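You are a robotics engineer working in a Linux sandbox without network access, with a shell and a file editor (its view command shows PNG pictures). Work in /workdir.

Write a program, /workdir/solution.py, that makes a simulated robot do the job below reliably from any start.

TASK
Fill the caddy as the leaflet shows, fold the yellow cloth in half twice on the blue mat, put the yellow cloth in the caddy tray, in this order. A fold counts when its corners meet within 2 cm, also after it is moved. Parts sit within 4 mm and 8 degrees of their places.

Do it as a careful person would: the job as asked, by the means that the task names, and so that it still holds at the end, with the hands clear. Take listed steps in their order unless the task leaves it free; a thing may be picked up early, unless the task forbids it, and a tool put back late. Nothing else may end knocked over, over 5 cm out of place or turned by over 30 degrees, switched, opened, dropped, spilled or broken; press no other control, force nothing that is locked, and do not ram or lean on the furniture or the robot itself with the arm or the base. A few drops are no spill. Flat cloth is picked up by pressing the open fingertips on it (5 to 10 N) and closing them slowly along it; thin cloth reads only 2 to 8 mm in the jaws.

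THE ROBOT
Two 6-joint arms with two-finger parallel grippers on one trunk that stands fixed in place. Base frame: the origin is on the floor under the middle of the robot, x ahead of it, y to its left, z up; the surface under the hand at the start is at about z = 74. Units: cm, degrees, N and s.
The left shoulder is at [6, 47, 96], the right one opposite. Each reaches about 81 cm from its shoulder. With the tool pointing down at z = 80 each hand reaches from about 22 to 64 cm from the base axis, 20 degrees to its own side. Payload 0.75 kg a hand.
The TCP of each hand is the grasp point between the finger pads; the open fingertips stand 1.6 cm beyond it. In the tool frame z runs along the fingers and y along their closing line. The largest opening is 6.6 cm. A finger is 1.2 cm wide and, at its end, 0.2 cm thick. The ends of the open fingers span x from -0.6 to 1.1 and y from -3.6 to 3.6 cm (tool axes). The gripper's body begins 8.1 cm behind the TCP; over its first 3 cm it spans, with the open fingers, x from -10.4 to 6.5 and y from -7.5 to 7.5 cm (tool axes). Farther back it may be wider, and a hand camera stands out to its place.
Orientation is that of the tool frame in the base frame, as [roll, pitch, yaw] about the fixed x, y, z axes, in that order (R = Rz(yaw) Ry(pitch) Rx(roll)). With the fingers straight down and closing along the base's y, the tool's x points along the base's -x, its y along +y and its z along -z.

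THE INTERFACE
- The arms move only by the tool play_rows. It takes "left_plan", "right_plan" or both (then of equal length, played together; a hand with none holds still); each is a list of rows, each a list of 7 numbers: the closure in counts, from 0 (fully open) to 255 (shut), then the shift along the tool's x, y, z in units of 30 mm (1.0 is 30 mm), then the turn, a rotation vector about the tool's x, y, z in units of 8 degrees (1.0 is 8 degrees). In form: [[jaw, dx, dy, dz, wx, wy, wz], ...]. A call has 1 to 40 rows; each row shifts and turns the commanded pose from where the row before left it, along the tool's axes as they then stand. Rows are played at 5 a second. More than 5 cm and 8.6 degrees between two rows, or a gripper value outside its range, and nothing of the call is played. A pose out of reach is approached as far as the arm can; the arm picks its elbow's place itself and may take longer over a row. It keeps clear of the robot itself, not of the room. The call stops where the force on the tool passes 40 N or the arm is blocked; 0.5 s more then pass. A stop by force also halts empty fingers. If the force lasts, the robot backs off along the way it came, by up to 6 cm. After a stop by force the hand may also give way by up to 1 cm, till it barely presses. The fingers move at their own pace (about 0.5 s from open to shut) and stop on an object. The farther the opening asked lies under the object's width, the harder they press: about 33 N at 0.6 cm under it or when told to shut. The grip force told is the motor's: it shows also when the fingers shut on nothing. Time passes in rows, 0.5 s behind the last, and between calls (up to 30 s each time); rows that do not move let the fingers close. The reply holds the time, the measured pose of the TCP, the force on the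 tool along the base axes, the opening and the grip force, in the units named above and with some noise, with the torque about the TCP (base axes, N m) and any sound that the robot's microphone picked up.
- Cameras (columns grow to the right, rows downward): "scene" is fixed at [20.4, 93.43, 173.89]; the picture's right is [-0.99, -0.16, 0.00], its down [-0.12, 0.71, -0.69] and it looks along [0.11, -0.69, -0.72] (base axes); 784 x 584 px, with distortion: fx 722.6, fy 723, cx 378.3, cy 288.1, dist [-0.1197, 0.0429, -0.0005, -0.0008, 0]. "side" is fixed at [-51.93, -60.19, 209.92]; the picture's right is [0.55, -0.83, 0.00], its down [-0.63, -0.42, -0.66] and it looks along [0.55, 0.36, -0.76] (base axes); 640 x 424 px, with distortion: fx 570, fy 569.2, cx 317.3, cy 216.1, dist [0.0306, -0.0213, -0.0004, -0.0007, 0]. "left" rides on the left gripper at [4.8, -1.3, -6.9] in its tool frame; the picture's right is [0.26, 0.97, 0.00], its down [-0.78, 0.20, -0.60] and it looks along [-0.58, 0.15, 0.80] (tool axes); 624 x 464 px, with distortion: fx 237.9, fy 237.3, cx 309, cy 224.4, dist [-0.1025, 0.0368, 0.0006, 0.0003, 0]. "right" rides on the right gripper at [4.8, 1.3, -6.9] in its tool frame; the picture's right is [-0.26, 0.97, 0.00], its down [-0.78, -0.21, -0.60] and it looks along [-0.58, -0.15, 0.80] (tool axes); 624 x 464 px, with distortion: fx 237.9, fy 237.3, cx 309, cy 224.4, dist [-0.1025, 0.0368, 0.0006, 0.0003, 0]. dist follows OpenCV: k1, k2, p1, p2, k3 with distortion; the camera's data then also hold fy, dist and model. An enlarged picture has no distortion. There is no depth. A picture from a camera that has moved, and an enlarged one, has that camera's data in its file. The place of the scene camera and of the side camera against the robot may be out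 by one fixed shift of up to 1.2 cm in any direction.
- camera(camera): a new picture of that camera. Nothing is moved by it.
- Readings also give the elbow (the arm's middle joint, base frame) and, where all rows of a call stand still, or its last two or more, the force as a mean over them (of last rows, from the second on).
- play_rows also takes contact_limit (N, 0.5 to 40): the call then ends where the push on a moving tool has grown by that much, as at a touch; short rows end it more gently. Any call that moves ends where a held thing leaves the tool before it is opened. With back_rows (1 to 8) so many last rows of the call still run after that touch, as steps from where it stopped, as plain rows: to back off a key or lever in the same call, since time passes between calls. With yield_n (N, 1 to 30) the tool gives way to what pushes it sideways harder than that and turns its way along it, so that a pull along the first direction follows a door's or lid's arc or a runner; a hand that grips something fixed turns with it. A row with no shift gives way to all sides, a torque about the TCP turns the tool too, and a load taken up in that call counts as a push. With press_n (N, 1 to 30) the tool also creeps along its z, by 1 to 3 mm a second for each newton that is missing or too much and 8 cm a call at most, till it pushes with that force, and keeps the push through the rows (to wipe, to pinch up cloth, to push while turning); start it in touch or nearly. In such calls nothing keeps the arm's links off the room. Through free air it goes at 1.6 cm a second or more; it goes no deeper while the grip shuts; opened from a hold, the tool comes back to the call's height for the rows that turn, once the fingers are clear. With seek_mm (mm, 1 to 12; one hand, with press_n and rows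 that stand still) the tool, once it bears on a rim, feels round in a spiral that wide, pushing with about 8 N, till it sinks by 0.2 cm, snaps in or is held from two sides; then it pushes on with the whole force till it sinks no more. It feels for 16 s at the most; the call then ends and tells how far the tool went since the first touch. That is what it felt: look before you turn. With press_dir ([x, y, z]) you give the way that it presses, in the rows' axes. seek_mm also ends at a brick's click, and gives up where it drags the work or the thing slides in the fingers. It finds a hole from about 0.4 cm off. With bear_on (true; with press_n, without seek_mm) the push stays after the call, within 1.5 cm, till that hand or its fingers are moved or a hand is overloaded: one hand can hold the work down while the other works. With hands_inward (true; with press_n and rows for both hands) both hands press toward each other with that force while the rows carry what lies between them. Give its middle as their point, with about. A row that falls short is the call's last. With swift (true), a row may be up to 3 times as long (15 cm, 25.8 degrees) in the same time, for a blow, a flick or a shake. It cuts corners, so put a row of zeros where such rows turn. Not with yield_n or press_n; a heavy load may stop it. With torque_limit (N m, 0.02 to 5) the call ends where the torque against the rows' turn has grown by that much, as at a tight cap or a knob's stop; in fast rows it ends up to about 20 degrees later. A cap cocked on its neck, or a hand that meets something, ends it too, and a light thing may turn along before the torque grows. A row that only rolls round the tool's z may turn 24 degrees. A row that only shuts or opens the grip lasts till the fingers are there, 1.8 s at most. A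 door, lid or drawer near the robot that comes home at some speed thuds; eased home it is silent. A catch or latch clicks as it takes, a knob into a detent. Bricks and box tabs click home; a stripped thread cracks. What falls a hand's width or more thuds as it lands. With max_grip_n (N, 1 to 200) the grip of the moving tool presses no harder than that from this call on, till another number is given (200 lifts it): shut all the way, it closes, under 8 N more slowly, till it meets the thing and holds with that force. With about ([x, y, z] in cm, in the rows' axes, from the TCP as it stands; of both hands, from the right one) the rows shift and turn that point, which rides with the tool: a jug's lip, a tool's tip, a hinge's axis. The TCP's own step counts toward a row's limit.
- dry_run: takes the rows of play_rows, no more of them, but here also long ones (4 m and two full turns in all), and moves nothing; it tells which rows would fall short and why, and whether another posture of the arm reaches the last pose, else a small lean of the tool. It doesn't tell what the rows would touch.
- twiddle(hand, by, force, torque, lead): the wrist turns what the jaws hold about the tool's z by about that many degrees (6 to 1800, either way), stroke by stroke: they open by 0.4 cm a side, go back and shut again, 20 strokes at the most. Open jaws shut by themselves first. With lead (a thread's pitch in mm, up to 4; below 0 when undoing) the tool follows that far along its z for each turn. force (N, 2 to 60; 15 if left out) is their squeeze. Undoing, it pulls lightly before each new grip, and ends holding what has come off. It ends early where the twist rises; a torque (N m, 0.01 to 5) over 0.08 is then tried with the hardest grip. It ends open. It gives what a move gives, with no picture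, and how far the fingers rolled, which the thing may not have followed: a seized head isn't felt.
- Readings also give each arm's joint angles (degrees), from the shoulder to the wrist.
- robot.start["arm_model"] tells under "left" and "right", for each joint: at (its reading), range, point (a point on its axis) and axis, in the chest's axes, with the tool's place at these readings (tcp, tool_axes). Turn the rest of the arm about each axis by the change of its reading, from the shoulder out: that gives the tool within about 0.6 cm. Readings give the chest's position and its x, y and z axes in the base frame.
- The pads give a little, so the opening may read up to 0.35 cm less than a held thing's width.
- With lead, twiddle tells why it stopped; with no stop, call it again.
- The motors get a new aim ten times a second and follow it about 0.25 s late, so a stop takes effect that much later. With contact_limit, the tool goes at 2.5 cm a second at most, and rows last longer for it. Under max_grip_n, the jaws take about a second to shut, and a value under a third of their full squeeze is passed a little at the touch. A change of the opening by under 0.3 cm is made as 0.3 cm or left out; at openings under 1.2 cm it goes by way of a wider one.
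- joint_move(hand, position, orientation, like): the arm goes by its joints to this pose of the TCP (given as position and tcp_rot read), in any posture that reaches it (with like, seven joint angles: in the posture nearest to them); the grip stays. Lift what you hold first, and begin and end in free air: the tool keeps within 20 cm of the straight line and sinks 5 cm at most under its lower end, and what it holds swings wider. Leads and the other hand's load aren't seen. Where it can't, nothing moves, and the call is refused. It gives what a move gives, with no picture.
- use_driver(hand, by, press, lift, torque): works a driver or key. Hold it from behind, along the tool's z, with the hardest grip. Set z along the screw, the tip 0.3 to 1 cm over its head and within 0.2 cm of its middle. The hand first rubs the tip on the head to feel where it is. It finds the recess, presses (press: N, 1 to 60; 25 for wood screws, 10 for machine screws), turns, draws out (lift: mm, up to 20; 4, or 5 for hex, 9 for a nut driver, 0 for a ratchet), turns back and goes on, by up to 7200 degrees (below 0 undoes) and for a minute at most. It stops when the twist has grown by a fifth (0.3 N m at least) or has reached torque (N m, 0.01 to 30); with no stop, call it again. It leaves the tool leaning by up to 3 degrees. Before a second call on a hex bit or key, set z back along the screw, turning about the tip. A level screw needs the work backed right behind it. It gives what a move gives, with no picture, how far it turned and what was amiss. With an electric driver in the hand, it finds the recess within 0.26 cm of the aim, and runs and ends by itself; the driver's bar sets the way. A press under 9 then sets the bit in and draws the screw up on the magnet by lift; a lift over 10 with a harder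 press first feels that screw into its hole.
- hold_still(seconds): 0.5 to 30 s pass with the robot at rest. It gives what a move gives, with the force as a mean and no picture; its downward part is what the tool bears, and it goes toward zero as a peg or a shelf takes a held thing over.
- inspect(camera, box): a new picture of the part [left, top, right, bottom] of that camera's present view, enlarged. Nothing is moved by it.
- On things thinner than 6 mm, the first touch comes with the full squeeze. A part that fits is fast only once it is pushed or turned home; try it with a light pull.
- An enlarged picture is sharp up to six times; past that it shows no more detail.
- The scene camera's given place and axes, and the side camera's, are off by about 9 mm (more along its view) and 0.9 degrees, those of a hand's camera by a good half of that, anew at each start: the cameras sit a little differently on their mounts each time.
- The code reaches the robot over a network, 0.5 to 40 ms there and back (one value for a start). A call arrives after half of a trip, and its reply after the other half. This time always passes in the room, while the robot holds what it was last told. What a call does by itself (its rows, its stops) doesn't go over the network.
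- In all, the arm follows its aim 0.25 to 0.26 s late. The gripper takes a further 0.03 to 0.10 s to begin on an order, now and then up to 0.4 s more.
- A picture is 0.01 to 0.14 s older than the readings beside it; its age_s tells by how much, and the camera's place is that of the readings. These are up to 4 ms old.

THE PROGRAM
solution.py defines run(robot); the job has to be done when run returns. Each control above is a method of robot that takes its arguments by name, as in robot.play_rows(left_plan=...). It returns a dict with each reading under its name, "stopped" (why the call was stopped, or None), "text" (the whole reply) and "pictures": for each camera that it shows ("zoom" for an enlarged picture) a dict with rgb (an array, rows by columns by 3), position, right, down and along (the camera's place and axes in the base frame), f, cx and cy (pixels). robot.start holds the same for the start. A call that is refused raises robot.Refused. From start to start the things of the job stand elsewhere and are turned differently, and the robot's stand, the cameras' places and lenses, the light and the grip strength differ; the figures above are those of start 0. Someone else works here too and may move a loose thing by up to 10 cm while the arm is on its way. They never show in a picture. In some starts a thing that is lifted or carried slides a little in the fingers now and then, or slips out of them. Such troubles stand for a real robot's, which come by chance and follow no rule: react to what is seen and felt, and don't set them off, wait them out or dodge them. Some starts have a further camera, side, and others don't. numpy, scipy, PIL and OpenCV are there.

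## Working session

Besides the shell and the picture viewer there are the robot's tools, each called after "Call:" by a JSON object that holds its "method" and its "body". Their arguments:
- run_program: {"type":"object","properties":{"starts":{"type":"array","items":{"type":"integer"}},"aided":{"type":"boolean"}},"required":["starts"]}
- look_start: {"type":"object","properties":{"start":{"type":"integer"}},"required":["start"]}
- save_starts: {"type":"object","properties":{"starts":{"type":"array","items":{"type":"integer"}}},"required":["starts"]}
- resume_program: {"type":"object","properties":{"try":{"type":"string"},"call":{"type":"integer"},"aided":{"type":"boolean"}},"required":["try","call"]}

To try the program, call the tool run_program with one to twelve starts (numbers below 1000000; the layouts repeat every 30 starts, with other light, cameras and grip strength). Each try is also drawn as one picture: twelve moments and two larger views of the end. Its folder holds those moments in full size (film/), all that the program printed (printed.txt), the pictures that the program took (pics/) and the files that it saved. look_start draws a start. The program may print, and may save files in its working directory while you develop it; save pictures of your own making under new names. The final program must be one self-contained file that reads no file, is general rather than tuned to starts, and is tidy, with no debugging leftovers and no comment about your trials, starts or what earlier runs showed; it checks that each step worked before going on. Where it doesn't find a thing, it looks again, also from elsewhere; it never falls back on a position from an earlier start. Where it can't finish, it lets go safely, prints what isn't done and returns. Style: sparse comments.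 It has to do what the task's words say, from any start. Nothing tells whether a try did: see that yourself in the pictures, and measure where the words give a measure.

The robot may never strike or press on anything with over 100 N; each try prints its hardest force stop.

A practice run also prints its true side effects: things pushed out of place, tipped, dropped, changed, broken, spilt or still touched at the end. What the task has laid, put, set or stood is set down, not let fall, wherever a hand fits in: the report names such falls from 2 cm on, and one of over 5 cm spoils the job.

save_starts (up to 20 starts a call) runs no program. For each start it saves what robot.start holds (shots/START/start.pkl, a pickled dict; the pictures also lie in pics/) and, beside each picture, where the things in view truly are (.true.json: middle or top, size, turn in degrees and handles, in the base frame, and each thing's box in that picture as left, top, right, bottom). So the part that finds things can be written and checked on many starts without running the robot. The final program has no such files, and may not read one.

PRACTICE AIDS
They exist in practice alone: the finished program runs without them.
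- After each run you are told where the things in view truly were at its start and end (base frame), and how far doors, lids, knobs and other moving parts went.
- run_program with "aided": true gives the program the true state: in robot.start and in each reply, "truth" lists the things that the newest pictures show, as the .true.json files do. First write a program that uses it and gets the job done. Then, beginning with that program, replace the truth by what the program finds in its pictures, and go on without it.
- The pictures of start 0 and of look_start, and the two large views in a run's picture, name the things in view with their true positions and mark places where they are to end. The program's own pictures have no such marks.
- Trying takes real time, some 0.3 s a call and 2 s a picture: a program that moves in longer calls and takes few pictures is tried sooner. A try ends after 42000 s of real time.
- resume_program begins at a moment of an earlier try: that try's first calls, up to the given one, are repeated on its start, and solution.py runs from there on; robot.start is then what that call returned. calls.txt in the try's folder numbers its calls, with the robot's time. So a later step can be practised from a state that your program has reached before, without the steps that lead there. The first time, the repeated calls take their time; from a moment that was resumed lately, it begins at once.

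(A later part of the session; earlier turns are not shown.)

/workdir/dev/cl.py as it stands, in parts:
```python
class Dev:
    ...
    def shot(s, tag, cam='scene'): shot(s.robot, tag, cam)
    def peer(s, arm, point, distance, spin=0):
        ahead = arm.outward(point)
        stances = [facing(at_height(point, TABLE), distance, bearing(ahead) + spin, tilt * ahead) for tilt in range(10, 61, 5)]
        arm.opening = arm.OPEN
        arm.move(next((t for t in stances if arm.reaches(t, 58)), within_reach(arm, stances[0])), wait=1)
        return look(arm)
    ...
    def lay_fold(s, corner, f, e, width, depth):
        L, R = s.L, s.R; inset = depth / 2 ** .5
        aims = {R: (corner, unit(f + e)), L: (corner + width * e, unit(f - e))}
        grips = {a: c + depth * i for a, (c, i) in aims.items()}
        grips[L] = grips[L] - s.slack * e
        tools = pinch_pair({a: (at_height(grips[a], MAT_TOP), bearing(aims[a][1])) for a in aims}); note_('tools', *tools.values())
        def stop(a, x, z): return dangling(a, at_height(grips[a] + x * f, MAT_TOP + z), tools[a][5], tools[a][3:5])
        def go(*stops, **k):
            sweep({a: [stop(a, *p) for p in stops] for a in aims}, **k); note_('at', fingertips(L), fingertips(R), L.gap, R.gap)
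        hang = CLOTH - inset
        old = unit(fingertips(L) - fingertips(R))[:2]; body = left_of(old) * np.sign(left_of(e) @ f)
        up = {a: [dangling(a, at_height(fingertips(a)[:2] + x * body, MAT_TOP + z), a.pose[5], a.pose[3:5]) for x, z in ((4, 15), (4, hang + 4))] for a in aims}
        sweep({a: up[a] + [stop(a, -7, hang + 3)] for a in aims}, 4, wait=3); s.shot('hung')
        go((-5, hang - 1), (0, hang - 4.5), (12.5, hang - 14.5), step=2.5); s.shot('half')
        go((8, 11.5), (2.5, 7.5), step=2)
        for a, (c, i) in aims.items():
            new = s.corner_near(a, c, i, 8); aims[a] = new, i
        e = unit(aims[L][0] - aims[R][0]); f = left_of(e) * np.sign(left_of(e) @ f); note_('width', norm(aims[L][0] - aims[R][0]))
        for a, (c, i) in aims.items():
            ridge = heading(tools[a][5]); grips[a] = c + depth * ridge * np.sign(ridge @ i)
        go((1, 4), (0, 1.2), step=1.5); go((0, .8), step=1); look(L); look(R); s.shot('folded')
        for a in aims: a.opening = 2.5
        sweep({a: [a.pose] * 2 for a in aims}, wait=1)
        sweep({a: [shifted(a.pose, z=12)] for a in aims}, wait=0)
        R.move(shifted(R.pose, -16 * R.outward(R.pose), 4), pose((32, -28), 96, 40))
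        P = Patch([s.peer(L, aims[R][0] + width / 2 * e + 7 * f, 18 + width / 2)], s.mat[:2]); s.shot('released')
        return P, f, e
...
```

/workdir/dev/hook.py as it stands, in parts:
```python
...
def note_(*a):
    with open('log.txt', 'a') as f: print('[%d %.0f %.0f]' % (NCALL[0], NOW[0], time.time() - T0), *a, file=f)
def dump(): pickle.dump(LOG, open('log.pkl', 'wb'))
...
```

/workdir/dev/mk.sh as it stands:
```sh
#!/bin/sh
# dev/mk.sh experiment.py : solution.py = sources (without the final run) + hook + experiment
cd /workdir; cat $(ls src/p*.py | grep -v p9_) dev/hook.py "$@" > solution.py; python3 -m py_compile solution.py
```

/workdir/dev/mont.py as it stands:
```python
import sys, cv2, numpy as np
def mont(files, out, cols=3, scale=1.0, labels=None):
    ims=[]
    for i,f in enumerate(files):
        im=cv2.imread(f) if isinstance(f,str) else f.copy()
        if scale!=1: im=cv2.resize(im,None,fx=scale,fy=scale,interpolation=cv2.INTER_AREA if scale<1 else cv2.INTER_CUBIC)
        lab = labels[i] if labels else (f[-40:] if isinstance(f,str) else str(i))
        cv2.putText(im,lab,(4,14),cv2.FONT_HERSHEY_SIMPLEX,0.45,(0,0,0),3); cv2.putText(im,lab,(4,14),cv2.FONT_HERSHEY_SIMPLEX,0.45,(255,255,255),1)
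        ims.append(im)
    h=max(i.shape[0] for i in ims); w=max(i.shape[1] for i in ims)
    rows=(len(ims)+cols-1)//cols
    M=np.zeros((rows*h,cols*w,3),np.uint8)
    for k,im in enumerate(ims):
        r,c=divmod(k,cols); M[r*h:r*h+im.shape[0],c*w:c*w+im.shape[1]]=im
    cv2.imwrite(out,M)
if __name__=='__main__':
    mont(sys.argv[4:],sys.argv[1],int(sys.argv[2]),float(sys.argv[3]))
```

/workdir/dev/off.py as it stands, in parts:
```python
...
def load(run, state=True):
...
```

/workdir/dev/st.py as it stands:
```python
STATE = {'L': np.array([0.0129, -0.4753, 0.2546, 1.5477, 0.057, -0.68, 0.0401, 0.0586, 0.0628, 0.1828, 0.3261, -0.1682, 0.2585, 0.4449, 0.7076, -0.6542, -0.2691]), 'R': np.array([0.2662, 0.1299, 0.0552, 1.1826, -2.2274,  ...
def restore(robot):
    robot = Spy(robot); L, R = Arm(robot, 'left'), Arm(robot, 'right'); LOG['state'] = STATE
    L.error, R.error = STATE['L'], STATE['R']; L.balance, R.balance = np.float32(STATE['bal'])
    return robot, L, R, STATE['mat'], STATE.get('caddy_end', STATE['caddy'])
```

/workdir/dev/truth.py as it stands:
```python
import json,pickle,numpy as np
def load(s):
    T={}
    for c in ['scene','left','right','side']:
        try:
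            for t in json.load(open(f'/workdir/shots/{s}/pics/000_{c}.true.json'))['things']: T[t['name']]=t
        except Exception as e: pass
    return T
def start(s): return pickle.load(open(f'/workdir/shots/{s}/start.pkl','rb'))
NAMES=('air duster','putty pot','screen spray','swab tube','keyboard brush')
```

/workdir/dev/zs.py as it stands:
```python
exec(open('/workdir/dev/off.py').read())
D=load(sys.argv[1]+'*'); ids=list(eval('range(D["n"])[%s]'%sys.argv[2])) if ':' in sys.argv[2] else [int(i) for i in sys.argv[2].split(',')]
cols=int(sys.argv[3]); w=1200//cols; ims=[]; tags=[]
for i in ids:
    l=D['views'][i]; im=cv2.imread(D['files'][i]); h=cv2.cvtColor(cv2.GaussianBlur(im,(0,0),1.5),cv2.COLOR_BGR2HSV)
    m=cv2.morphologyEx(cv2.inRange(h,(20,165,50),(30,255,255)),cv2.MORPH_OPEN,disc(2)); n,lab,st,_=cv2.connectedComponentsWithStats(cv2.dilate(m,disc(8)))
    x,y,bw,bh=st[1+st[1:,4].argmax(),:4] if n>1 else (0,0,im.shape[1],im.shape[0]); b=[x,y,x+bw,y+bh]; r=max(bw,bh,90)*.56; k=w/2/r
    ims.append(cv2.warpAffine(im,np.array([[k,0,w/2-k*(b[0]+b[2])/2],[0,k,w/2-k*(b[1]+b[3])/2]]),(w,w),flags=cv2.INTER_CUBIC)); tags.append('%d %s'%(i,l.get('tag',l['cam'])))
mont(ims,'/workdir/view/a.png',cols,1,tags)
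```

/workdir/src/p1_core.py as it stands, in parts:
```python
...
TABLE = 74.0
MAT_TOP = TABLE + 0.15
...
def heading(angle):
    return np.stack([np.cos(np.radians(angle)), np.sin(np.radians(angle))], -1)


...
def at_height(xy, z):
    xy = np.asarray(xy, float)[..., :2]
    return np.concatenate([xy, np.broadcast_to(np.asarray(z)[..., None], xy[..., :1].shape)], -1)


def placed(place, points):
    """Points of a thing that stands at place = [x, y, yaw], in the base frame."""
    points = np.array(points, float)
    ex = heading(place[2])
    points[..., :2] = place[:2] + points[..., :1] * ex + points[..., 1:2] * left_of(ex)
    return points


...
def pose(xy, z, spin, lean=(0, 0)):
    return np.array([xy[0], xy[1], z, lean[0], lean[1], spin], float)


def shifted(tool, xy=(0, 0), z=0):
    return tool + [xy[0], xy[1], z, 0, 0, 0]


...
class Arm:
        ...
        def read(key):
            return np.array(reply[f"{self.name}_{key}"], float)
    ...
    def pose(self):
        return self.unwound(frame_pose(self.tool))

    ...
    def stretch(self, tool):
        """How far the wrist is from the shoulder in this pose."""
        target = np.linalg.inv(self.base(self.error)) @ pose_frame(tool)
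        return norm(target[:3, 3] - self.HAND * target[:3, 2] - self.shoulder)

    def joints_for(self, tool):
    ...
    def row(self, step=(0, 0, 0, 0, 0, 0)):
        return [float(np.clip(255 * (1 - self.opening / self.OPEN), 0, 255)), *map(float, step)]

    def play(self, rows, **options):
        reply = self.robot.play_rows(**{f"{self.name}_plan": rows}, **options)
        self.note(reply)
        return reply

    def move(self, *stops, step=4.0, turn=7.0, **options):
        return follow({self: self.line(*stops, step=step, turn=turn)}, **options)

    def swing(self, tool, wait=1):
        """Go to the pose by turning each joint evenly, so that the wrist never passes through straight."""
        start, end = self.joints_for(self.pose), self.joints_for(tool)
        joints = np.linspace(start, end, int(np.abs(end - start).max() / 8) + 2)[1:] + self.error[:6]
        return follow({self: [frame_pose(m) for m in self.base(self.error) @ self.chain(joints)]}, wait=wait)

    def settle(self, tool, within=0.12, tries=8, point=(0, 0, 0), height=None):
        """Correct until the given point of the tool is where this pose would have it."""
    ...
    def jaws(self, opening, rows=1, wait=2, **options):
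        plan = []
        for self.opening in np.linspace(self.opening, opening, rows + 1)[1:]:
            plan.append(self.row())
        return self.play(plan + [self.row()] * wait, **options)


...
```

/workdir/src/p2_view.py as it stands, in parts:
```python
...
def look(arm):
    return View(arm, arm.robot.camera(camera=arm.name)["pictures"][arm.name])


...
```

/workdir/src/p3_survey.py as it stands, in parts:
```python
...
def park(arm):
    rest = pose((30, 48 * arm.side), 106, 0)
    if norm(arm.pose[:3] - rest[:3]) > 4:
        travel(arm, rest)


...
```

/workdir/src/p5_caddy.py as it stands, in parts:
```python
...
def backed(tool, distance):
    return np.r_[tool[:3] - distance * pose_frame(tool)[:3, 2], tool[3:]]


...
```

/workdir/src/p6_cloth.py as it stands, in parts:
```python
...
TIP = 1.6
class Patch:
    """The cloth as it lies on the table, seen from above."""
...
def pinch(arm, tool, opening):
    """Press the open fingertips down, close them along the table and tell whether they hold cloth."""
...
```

View /workdir/view/a.png

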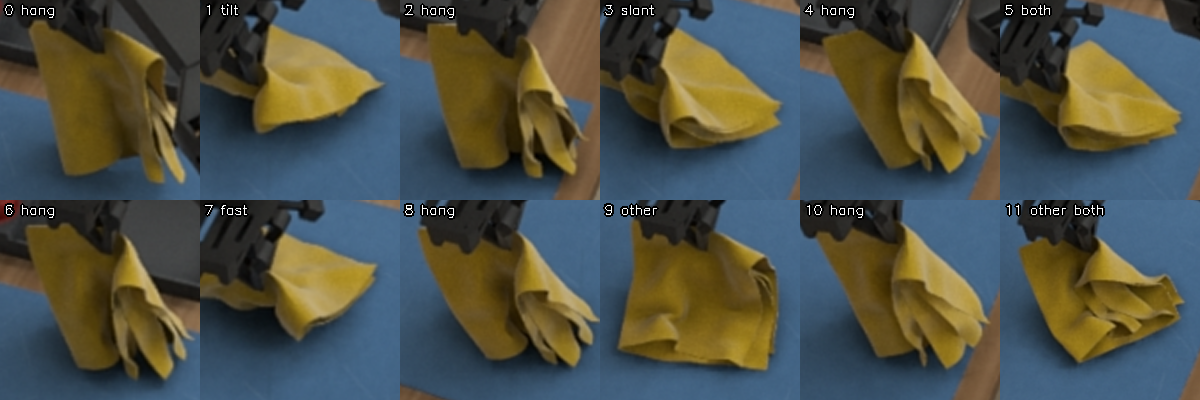

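```bash
cd /workdir
cat > dev/x6.py <<'E'
def rolled(point, yaw, m, roll): return backed(pose(point, point[2], yaw, -roll * m), TIP)
def run(robot):
    d = Dev(*restore(robot)); L, R = d.L, d.R; L.opening = 0
    try:
        yaw = -6.5; f = heading(yaw); m = heading(yaw - 90); c = np.array([39.5, 1.5])
        R.swing(pose((34, -30), 98, 20))
        def stop(x, z, roll): return rolled(at_height(c + x * m, MAT_TOP + z), yaw, m, roll)
        L.move(stop(-21, 14, 0), stop(-21, 13.2, 0), step=2, wait=1); d.shot('over')
        L.move(stop(-9, 10.3, 0), stop(-5, 7, 6), stop(-1.5, 3, 18), stop(0, 1.3, 42), step=4.5, wait=1); d.shot('down')
        L.jaws(1.6); L.move(shifted(L.pose, 4 * m, 3), pose(c + 4 * m, 90, yaw), step=1.5)
        P = Patch([d.peer(L, c - 7 * m, 24)], c); d.shot('released'); park(L)
        c = P.points.mean(0); c = c + m * ((P.points[np.abs((P.points - c) @ f) < 1] - c) @ m).max()
        tool = rolled(at_height(c - 1.2 * m, MAT_TOP + .3), yaw, m, 5); R.opening = 5; note_('crease', c, R.stretch(tool))
        R.move(shifted(tool, z=8), wait=1); look(R); R.move(shifted(tool, z=2), wait=1)
        pinch(R, tool, 5); d.shot('pinched')
        yaw = d.caddy[2] + 90; m = heading(d.caddy[2])
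        def put(u, z, roll): return rolled(placed(d.caddy, [u, -3, TABLE + z]), yaw, m, roll)
        R.move(put(-15, 4.5, 35), put(-8, 4, 40), step=1.5, wait=1); d.shot('wall')
        R.move(put(0, 2.5, 40), put(5, 1.7, 42), step=1.5, wait=1); d.shot('in')
        R.jaws(1.6); R.move(shifted(R.pose, 3 * m, 3), shifted(R.pose, 4 * m, 10), step=1.5); d.peer(R, placed(d.caddy, [0, -3]), 24); d.shot('end')
    except Trouble as e: print(e)
    finally: dump(); print('t', NOW[0], round(time.time() - T0))
E
dev/mk.sh dev/st.py dev/cl.py dev/x6.py
```

```text
(no output)
```

Call:
{"method": "resume_program", "body": {"try": "024_start0", "call": 257, "aided": true}}

```text
start 0: the program ran to its end; ended at 432 s after 30 calls; force stops 0; side effects: none; picture: runs/029_start0/film.png
truly, at the start (base frame, cm): air duster middle [32.5, -5.3, 79.9], turned -26.0 degrees; putty pot middle [27.5, -19.3, 76.8], turned 145.0 degrees; screen spray middle [33.4, -12.1, 79.3], turned 169.0 degrees; swab tube middle [28.5, -10.8, 78.0], turned -97.0 degrees; keyboard brush middle [26.7, -27.7, 77.8], turned -112.0 degrees; yellow cloth middle [53.8, 16.8, 76.0], its own corners [[41.8, 19.5, 75.6], [45.9, 15.8, 74.3], [55.4, 5.0, 74.3], [58.7, 21.7, 77.6]], 29% lying open; blue mat top [50.5, 17.5, 74.2], turned -100.0 degrees; caddy tray top [46.5, -17.3, 74.4], turned -100.0 degrees; caddy middle [49.5, -17.8, 75.5], turned -100.0 degrees
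truly, at the end (base frame, cm): air duster middle [60.3, -11.9, 80.3], turned -81.0 degrees; putty pot middle [59.4, -17.2, 77.2], turned 153.0 degrees; screen spray middle [58.6, -22.1, 79.7], turned -127.0 degrees; swab tube middle [57.8, -26.3, 78.4], turned -74.0 degrees; keyboard brush middle [57.2, -30.1, 78.2], turned -94.0 degrees; yellow cloth middle [44.6, -17.5, 74.9], its own corners [[37.7, -11.5, 74.5], [37.9, -10.7, 75.6], [36.9, -10.1, 74.5], [38.9, -10.0, 74.5]], 27% lying open; blue mat top [50.5, 17.5, 74.2], turned -100.0 degrees; caddy tray top [45.6, -18.2, 74.4], turned -100.0 degrees; caddy middle [48.5, -18.7, 75.5], turned -100.0 degrees; leaflet middle [77.9, -18.1, 87.3], turned -106.0 degrees; fan carton middle [50.7, 51.4, 75.2], turned -93.0 degrees; white spares box right front ear middle [47.6, 60.8, 74.1], turned to -0.0 degrees (shut 90.0, open 0.0); white spares box right side middle [57.3, 59.1, 74.1], turned to 0.0 degrees (shut 90.0, open 0.0); white spares box inner wall middle [45.0, 73.7, 74.1], turned to 0.0 degrees (shut 90.0, open 0.0); white spares box wall top middle [47.5, 73.3, 74.1], turned to -0.0 degrees (shut 90.0, open 0.0); paste carton middle [62.6, 49.9, 75.1], turned -16.0 degrees
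truly, parts that move: white spares box right front ear turns from 90 (shut) to 0 (open) degrees: -0 at the start, -0 to -0 on the way, -0 at the end; white spares box right side turns from 90 (shut) to 0 (open) degrees: 0 at the start, 0 to 0 on the way, 0 at the end; white spares box inner wall turns from 90 (shut) to 0 (open) degrees: 0 at the start, 0 to 0 on the way, 0 at the end; white spares box wall top turns from 90 (shut) to 0 (open) degrees: -0 at the start, -0 to -0 on the way, -0 at the end
t 431.7 99
```

```bash
cd /workdir && cut -c1-200 runs/029_start0/log.txt; python3 dev/zs.py 029 : 6
```

```text
[0 391 1] bench [31.86  3.31 -9.  ]
[3 398 16] SHOT over True [[34.6, 19.5, 76.9], [35.8, 24.6, 77.3], [34.2, 24.4, 76.8], [34.5, 22.2, 76.7]] 0.09 91.4 {}
[5 400 22] SHOT down True [[32.8, 12.6, 74.3], [33.9, 14.4, 75.1], [32.2, 14.8, 74.3], [34.1, 14.4, 74.3]] 0.24 79.6 {}
[10 406 32] SHOT released True [[32.8, 12.7, 74.3], [33.8, 14.4, 75.1], [32.3, 14.9, 74.3], [34.1, 14.5, 74.3]] 0.27 76.7 {}
[11 410 34] crease [39.49 -0.81] 56.5287639273097
[16 416 43] pressed right [39.61  0.24 76.04  0.57  4.97 -6.5 ] [ 0.22  0.38 -0.13] [-6.6 -9.   8.7]
[19 420 61] closed [0.45 0.53 0.03] 0.81 33.4 lifted [0.21 0.05 1.62] 0.31 33.3
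[21 420 62] SHOT pinched True [[31.8, 10.0, 74.3], [32.5, 11.4, 75.1], [31.1, 11.9, 74.3], [33.1, 11.9, 74.3]] 0.25 78.4 {}
[23 423 76] SHOT wall True [[39.3, 0.4, 74.4], [40.0, 1.8, 75.0], [38.6, 2.3, 74.5], [40.6, 2.2, 74.3]] 0.25 79.5 {}
[25 426 89] SHOT in True [[37.7, -11.5, 74.5], [37.9, -10.8, 75.5], [36.9, -10.2, 74.5], [38.9, -10.1, 74.5]] 0.25 77.5 {}
[30 432 99] SHOT end True [[37.7, -11.5, 74.5], [37.9, -10.7, 75.6], [36.9, -10.1, 74.5], [38.9, -10.0, 74.5]] 0.27 76.5 {}
```

View /workdir/view/a.png

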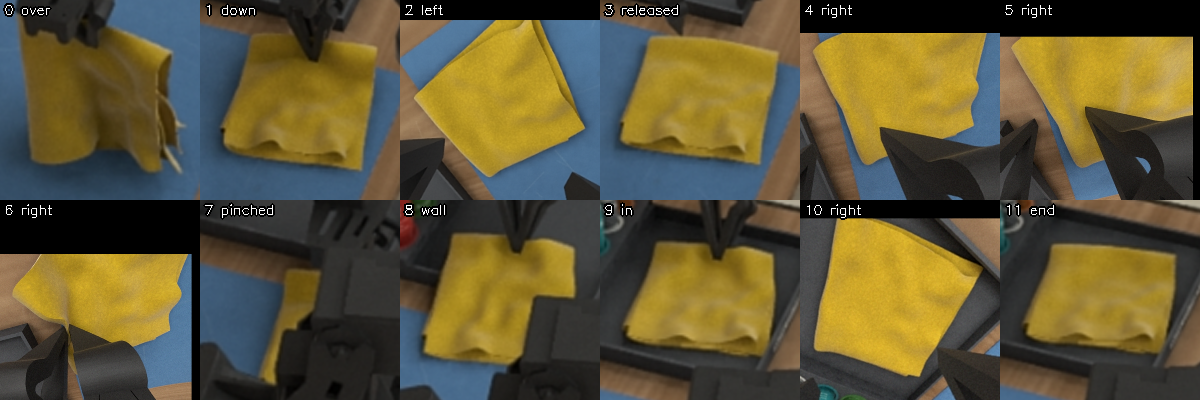

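```bash
cd /workdir
cat > dev/x7.py <<'E'
def rolled(point, yaw, m, roll): return backed(pose(point, point[2], yaw, -roll * m), TIP)
def run(robot):
    d = Dev(*restore(robot)); L, R = d.L, d.R
    try:
        yaw = -6.5; f = heading(yaw); m = heading(yaw - 90); c = np.array([39.5, 1.5])
        for roll, w, deep in ((48, 3.4, 1.6), (55, 4.0, 2.2), (35, 3.4, 1.2)):
            P = Patch([d.peer(R, c - 4 * m, 22)], c, MAT_TOP + .9)
            c = P.points.mean(0); c = c + m * ((P.points[np.abs((P.points - c) @ f) < 1] - c) @ m).max()
            up = at_height(-m * np.cos(np.radians(roll)), np.sin(np.radians(roll)))
            def low(x, z, w): return rolled(at_height(c + x * m, MAT_TOP + .15 + z) + w / 2 * up, yaw, m, roll)
            R.opening = w; note_('crease', c, R.joints_for(low(1.5, .3, w)))
            R.swing(low(3, 6, w)); R.move(low(1.5, 1, w), wait=1); R.settle(low(1.5, .15, w), .3, 3, height=.12); note_(R.pose - low(1.5, 0, w), R.force); look(R)
            R.move(low(-deep, 0, w), step=1, wait=1); note_(R.pose - low(-deep, 0, w), R.force); look(R)
            rows = []
            for R.opening in np.linspace(w, 0, 5)[1:]: rows.append(R.row((0, -w / 8 / 3 * .5, 0, 0, 0, 0)))
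            R.play(rows + [R.row()] * 2); R.move(shifted(R.pose, z=2.5), wait=1); note_(R.gap, R.grip); look(R); d.shot('held')
            R.move(low(-1, 1.3, 0), wait=1); R.jaws(1.6); R.move(shifted(R.pose, 3 * m, 3), shifted(R.pose, 4 * m, 10), step=1.5); R.swing(pose((36, -5), 92, 50, (10, 15)))
    except Trouble as e: print(e)
    finally: dump(); print('t', NOW[0], round(time.time() - T0))
E
dev/mk.sh dev/st.py dev/cl.py dev/x7.py
cat > /tmp/v.py <<'E'
exec(open('/workdir/dev/off.py').read())
D=load('029*'); R=D['arms']['right']
def rolled(point, yaw, m, roll): return backed(pose(point, point[2], yaw, -roll * m), TIP)
for p in ((39.5,-1),(39.5,8),(40,15),(45,-5),(45,-23),(50,-30),(48,-10)):
    for roll in (35,48): t=rolled(at_height(p,75.5),-6.5,heading(-96.5),roll); print(p,roll,R.joints_for(t),R.stretch(t).round(1))
E
python3 /tmp/v.py
```

```text
(39.5, -1) 35 [46.14 43.18 90.33 49.93 28.64  4.75] 46.7
(39.5, -1) 48 [ 43.25  44.05  97.57  92.49  30.82 -38.96] 44.2
(39.5, 8) 35 [52.8  54.29 66.88 32.02 34.34 29.84] 53.6
(39.5, 8) 48 [ 50.69  52.92  77.44  74.24  26.65 -12.63] 50.7
(40, 15) 35 [56.47 71.18 32.11 19.69 48.86 47.43] 59.6
(40, 15) 48 [54.79 64.27 53.01 49.05 29.69 17.8 ] 56.6
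(45, -5) 35 [38.06 45.13 86.17 48.2  34.62  0.47] 48.1
(45, -5) 48 [ 34.79  46.13  92.72  81.7   36.3  -33.98] 45.9
(45, -23) 35 [ 17.07  34.29 109.7   59.47  39.14 -32.05] 39.5
(45, -23) 48 [ 12.03  38.07 112.06  78.65  47.76 -54.21] 38.6
(50, -30) 35 [  6.09  38.33 100.75  50.5   47.51 -31.61] 43.0
(50, -30) 48 [  1.24  42.29 101.61  65.86  55.13 -48.56] 42.7
(48, -10) 35 [31.08 44.56 87.38 49.21 38.19 -6.38] 47.7
(48, -10) 48 [ 27.43  46.07  92.84  77.28  41.04 -35.4 ] 45.8
```

Call:
{"method": "resume_program", "body": {"try": "029_start0", "call": 268, "aided": true}}

```text
start 0: the program ran to its end; ended at 471 s after 54 calls; force stops 2, the hardest at 55 N; side effects: none; picture: runs/030_start0/film.png
truly, at the start (base frame, cm): air duster middle [32.5, -5.3, 79.9], turned -26.0 degrees; putty pot middle [27.5, -19.3, 76.8], turned 145.0 degrees; screen spray middle [33.4, -12.1, 79.3], turned 169.0 degrees; swab tube middle [28.5, -10.8, 78.0], turned -97.0 degrees; keyboard brush middle [26.7, -27.7, 77.8], turned -112.0 degrees; yellow cloth middle [53.8, 16.8, 76.0], its own corners [[41.8, 19.5, 75.6], [45.9, 15.8, 74.3], [55.4, 5.0, 74.3], [58.7, 21.7, 77.6]], 29% lying open; blue mat top [50.5, 17.5, 74.2], turned -100.0 degrees; caddy tray top [46.5, -17.3, 74.4], turned -100.0 degrees; caddy middle [49.5, -17.8, 75.5], turned -100.0 degrees
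truly, at the end (base frame, cm): air duster middle [59.9, -11.8, 80.3], turned -82.0 degrees; putty pot middle [58.8, -17.1, 77.2], turned 151.0 degrees; screen spray middle [57.9, -22.0, 79.7], turned -129.0 degrees; swab tube middle [57.0, -26.1, 78.4], turned -75.0 degrees; keyboard brush middle [56.2, -29.9, 78.2], turned -96.0 degrees; yellow cloth middle [39.4, 6.5, 74.7], its own corners [[32.5, 12.5, 74.3], [33.0, 13.0, 75.4], [31.9, 14.0, 74.3], [33.8, 14.4, 74.3]], 27% lying open; caddy tray top [45.0, -17.6, 74.4], turned -102.0 degrees; caddy middle [47.9, -18.2, 75.5], turned -102.0 degrees; fan carton middle [50.7, 51.4, 75.2], turned -93.0 degrees; white spares box right front ear middle [47.6, 60.8, 74.1], turned to -0.0 degrees (shut 90.0, open 0.0); white spares box right side middle [57.3, 59.1, 74.1], turned to 0.0 degrees (shut 90.0, open 0.0); white spares box inner wall middle [45.0, 73.7, 74.1], turned to 0.0 degrees (shut 90.0, open 0.0); leaflet middle [77.9, -18.1, 87.3], turned -106.0 degrees; white spares box wall top middle [47.5, 73.3, 74.1], turned to -0.0 degrees (shut 90.0, open 0.0); paste carton middle [62.6, 49.9, 75.1], turned -16.0 degrees
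truly, parts that move: white spares box right front ear turns from 90 (shut) to 0 (open) degrees: -0 at the start, -0 to -0 on the way, -0 at the end; white spares box right side turns from 90 (shut) to 0 (open) degrees: 0 at the start, 0 to 0 on the way, 0 at the end; white spares box inner wall turns from 90 (shut) to 0 (open) degrees: 0 at the start, 0 to 0 on the way, 0 at the end; white spares box wall top turns from 90 (shut) to 0 (open) degrees: -0 at the start, -0 to -0 on the way, -0 at the end
t 471.2 128
```

```bash
cd /workdir && cut -c1-200 runs/030_start0/log.txt; python3 dev/zs.py 030 : 5
```

```text
[0 410 33] bench [31.86  3.31 -9.  ]
[2 412 35] crease [39.31  0.41] [ 44.44  44.18  96.16  91.11  30.01 -36.34]
[7 419 41] [0.26 0.23 0.87 0.59 0.59 0.09] [ 6.3  6.4 15.9]
[9 420 45] [ 0.14 -0.4   0.17  0.09 -0.29  0.1 ] [ -7.2 -13.5  22.8]
[12 423 55] 0.31 32.9
[14 423 57] SHOT held True [[32.3, 12.3, 74.3], [33.2, 13.8, 75.2], [31.8, 14.5, 74.3], [33.7, 14.0, 74.3]] 0.26 77.6 {}
[20 432 71] crease [38.75 -0.89] [ 42.31  43.85 102.33 108.78  37.04 -55.78]
[25 439 78] STOP play_rows stopped in row 2 (right hand): the force on the tool passed its limit at 41 N (the readings are from after the stop); the commanded pose is now the measured one
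[25 439 78] [ 0.52  0.51  1.7   0.94  1.66 -0.71] [-0.7  0.6  2. ]
[27 441 82] [0.74 0.1  1.52 1.24 1.26 0.08] [-5.6 -9.9 10.2]
[30 444 88] 0.0 24.6
[32 444 90] SHOT held True [[32.3, 12.5, 74.3], [33.1, 14.1, 75.2], [31.7, 14.7, 74.3], [33.6, 14.3, 74.3]] 0.28 76.3 {}
[38 453 98] crease [38.89  0.2 ] [47.61 43.62 89.2  48.47 28.25  7.51]
[43 460 104] [0.09 0.17 0.61 0.3  0.41 0.1 ] [ 2.1  2.7 12.2]
[45 461 106] STOP play_rows stopped in row 4 (right hand): the force on the tool passed its limit at 55 N (the readings are from after the stop); the commanded pose is now the measured one
[45 461 106] [-0.21 -1.52 -0.   -1.08 -0.83 -0.17] [ 1.7 -0.8  6.6]
[48 464 115] 0.31 10.6
[50 464 116] SHOT held True [[32.3, 11.6, 74.3], [32.8, 12.1, 75.4], [31.8, 13.1, 74.3], [33.7, 13.5, 74.3]] 0.25 79.1 {}
```

View /workdir/view/a.png

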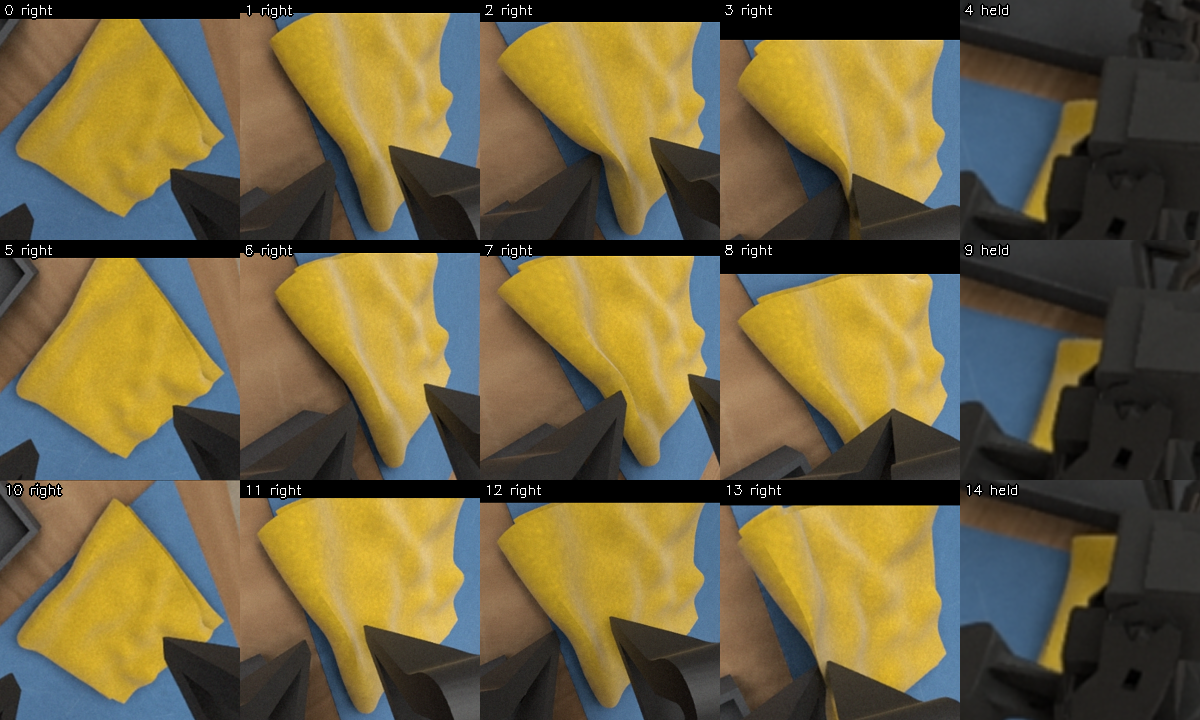

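```bash
cd /workdir && ls -la . src dev && wc -l src/*.py dev/*.py
```

```text
.:
total 112
drwxr-xr-x 10 agent agent  4096 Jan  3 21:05 .
drwxr-xr-x 22 root  root   4096 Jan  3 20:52 ..
drwxr-xr-x  2 agent agent  4096 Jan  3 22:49 __pycache__
drwxr-xr-x  2 agent agent  4096 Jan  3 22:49 dev
drwxr-xr-x  2 agent agent  4096 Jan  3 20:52 pics
drwxr-xr-x 45 agent agent  4096 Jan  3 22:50 runs
drwxr-xr-x 32 agent agent  4096 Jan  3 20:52 shots
-rw-r--r--  1 agent agent 62094 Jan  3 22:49 solution.py
drwxr-xr-x  2 agent agent  4096 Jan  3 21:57 src
drwxr-xr-x  3 agent agent  4096 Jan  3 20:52 start0
drwxr-xr-x  2 agent agent  4096 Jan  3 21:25 view

dev:
total 152
drwxr-xr-x  2 agent agent 4096 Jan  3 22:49 .
drwxr-xr-x 10 agent agent 4096 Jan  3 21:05 ..
-rw-r--r--  1 agent agent 1420 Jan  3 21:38 bench.py
-rw-r--r--  1 agent agent 9833 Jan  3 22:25 cl.py
-rw-r--r--  1 agent agent  641 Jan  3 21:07 cov.py
-rw-r--r--  1 agent agent 1372 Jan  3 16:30 e1.py
-rw-r--r--  1 agent agent 1761 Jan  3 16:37 e2.py
-rw-r--r--  1 agent agent 1393 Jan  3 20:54 e3.py
-rw-r--r--  1 agent agent 1084 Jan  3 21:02 fric.py
-rw-r--r--  1 agent agent 1597 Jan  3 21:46 hook.py
-rw-r--r--  1 agent agent  663 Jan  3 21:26 it.py
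-rw-r--r--  1 agent agent 3068 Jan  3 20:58 kin.py
-rw-r--r--  1 agent agent 1940 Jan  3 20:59 kin2.py
-rw-r--r--  1 agent agent 2021 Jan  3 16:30 lib0.py
-rw-r--r--  1 agent agent 1247 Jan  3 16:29 meas1.py
-rwxr-xr-x  1 agent agent  217 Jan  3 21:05 mk.sh
-rw-r--r--  1 agent agent  932 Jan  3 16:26 mont.py
-rw-r--r--  1 agent agent 2074 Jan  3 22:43 off.py
-rw-r--r--  1 agent agent  605 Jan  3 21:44 pics.py
-rw-r--r--  1 agent agent  597 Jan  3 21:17 plans.py
-rw-r--r--  1 agent agent  676 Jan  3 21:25 res.py
-rw-r--r--  1 agent agent  830 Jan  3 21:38 st.py
-rw-r--r--  1 agent agent  538 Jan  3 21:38 state.py
-rw-r--r--  1 agent agent  466 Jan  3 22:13 t1.py
-rw-r--r--  1 agent agent 6758 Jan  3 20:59 trk.py
-rw-r--r--  1 agent agent  424 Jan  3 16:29 truth.py
-rw-r--r--  1 agent agent  343 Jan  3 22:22 tv.py
-rw-r--r--  1 agent agent  854 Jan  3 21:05 x1.py
-rw-r--r--  1 agent agent 1053 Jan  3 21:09 x2.py
-rw-r--r--  1 agent agent  488 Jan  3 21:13 x3.py
-rw-r--r--  1 agent agent  432 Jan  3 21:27 x4.py
-rw-r--r--  1 agent agent  208 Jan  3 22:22 x5.py
-rw-r--r--  1 agent agent 1692 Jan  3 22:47 x6.py
-rw-r--r--  1 agent agent 1571 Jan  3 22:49 x7.py
-rw-r--r--  1 agent agent  871 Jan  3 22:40 zs.py

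src:
total 64
drwxr-xr-x  2 agent agent  4096 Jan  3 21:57 .
drwxr-xr-x 10 agent agent  4096 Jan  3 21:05 ..
-rw-r--r--  1 agent agent 12030 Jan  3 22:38 p1_core.py
-rw-r--r--  1 agent agent  4546 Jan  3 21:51 p2_view.py
-rw-r--r--  1 agent agent 11852 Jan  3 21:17 p3_survey.py
-rw-r--r--  1 agent agent  3173 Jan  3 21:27 p4_items.py
-rw-r--r--  1 agent agent  9106 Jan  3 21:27 p5_caddy.py
-rw-r--r--  1 agent agent  7556 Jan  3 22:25 p6_cloth.py
  295 src/p1_core.py
  107 src/p2_view.py
  253 src/p3_survey.py
   58 src/p4_items.py
  185 src/p5_caddy.py
  160 src/p6_cloth.py
   20 dev/bench.py
  147 dev/cl.py
   13 dev/cov.py
   32 dev/e1.py
   31 dev/e2.py
   26 dev/e3.py
   21 dev/fric.py
   27 dev/hook.py
   10 dev/it.py
   53 dev/kin.py
   31 dev/kin2.py
   35 dev/lib0.py
   25 dev/meas1.py
   17 dev/mont.py
   34 dev/off.py
   10 dev/pics.py
   10 dev/plans.py
   10 dev/res.py
    5 dev/st.py
    7 dev/state.py
    8 dev/t1.py
  100 dev/trk.py
   10 dev/truth.py
    4 dev/tv.py
   13 dev/x1.py
   20 dev/x2.py
   10 dev/x3.py
    9 dev/x4.py
    6 dev/x5.py
   22 dev/x6.py
   19 dev/x7.py
    9 dev/zs.py
 1852 total
```

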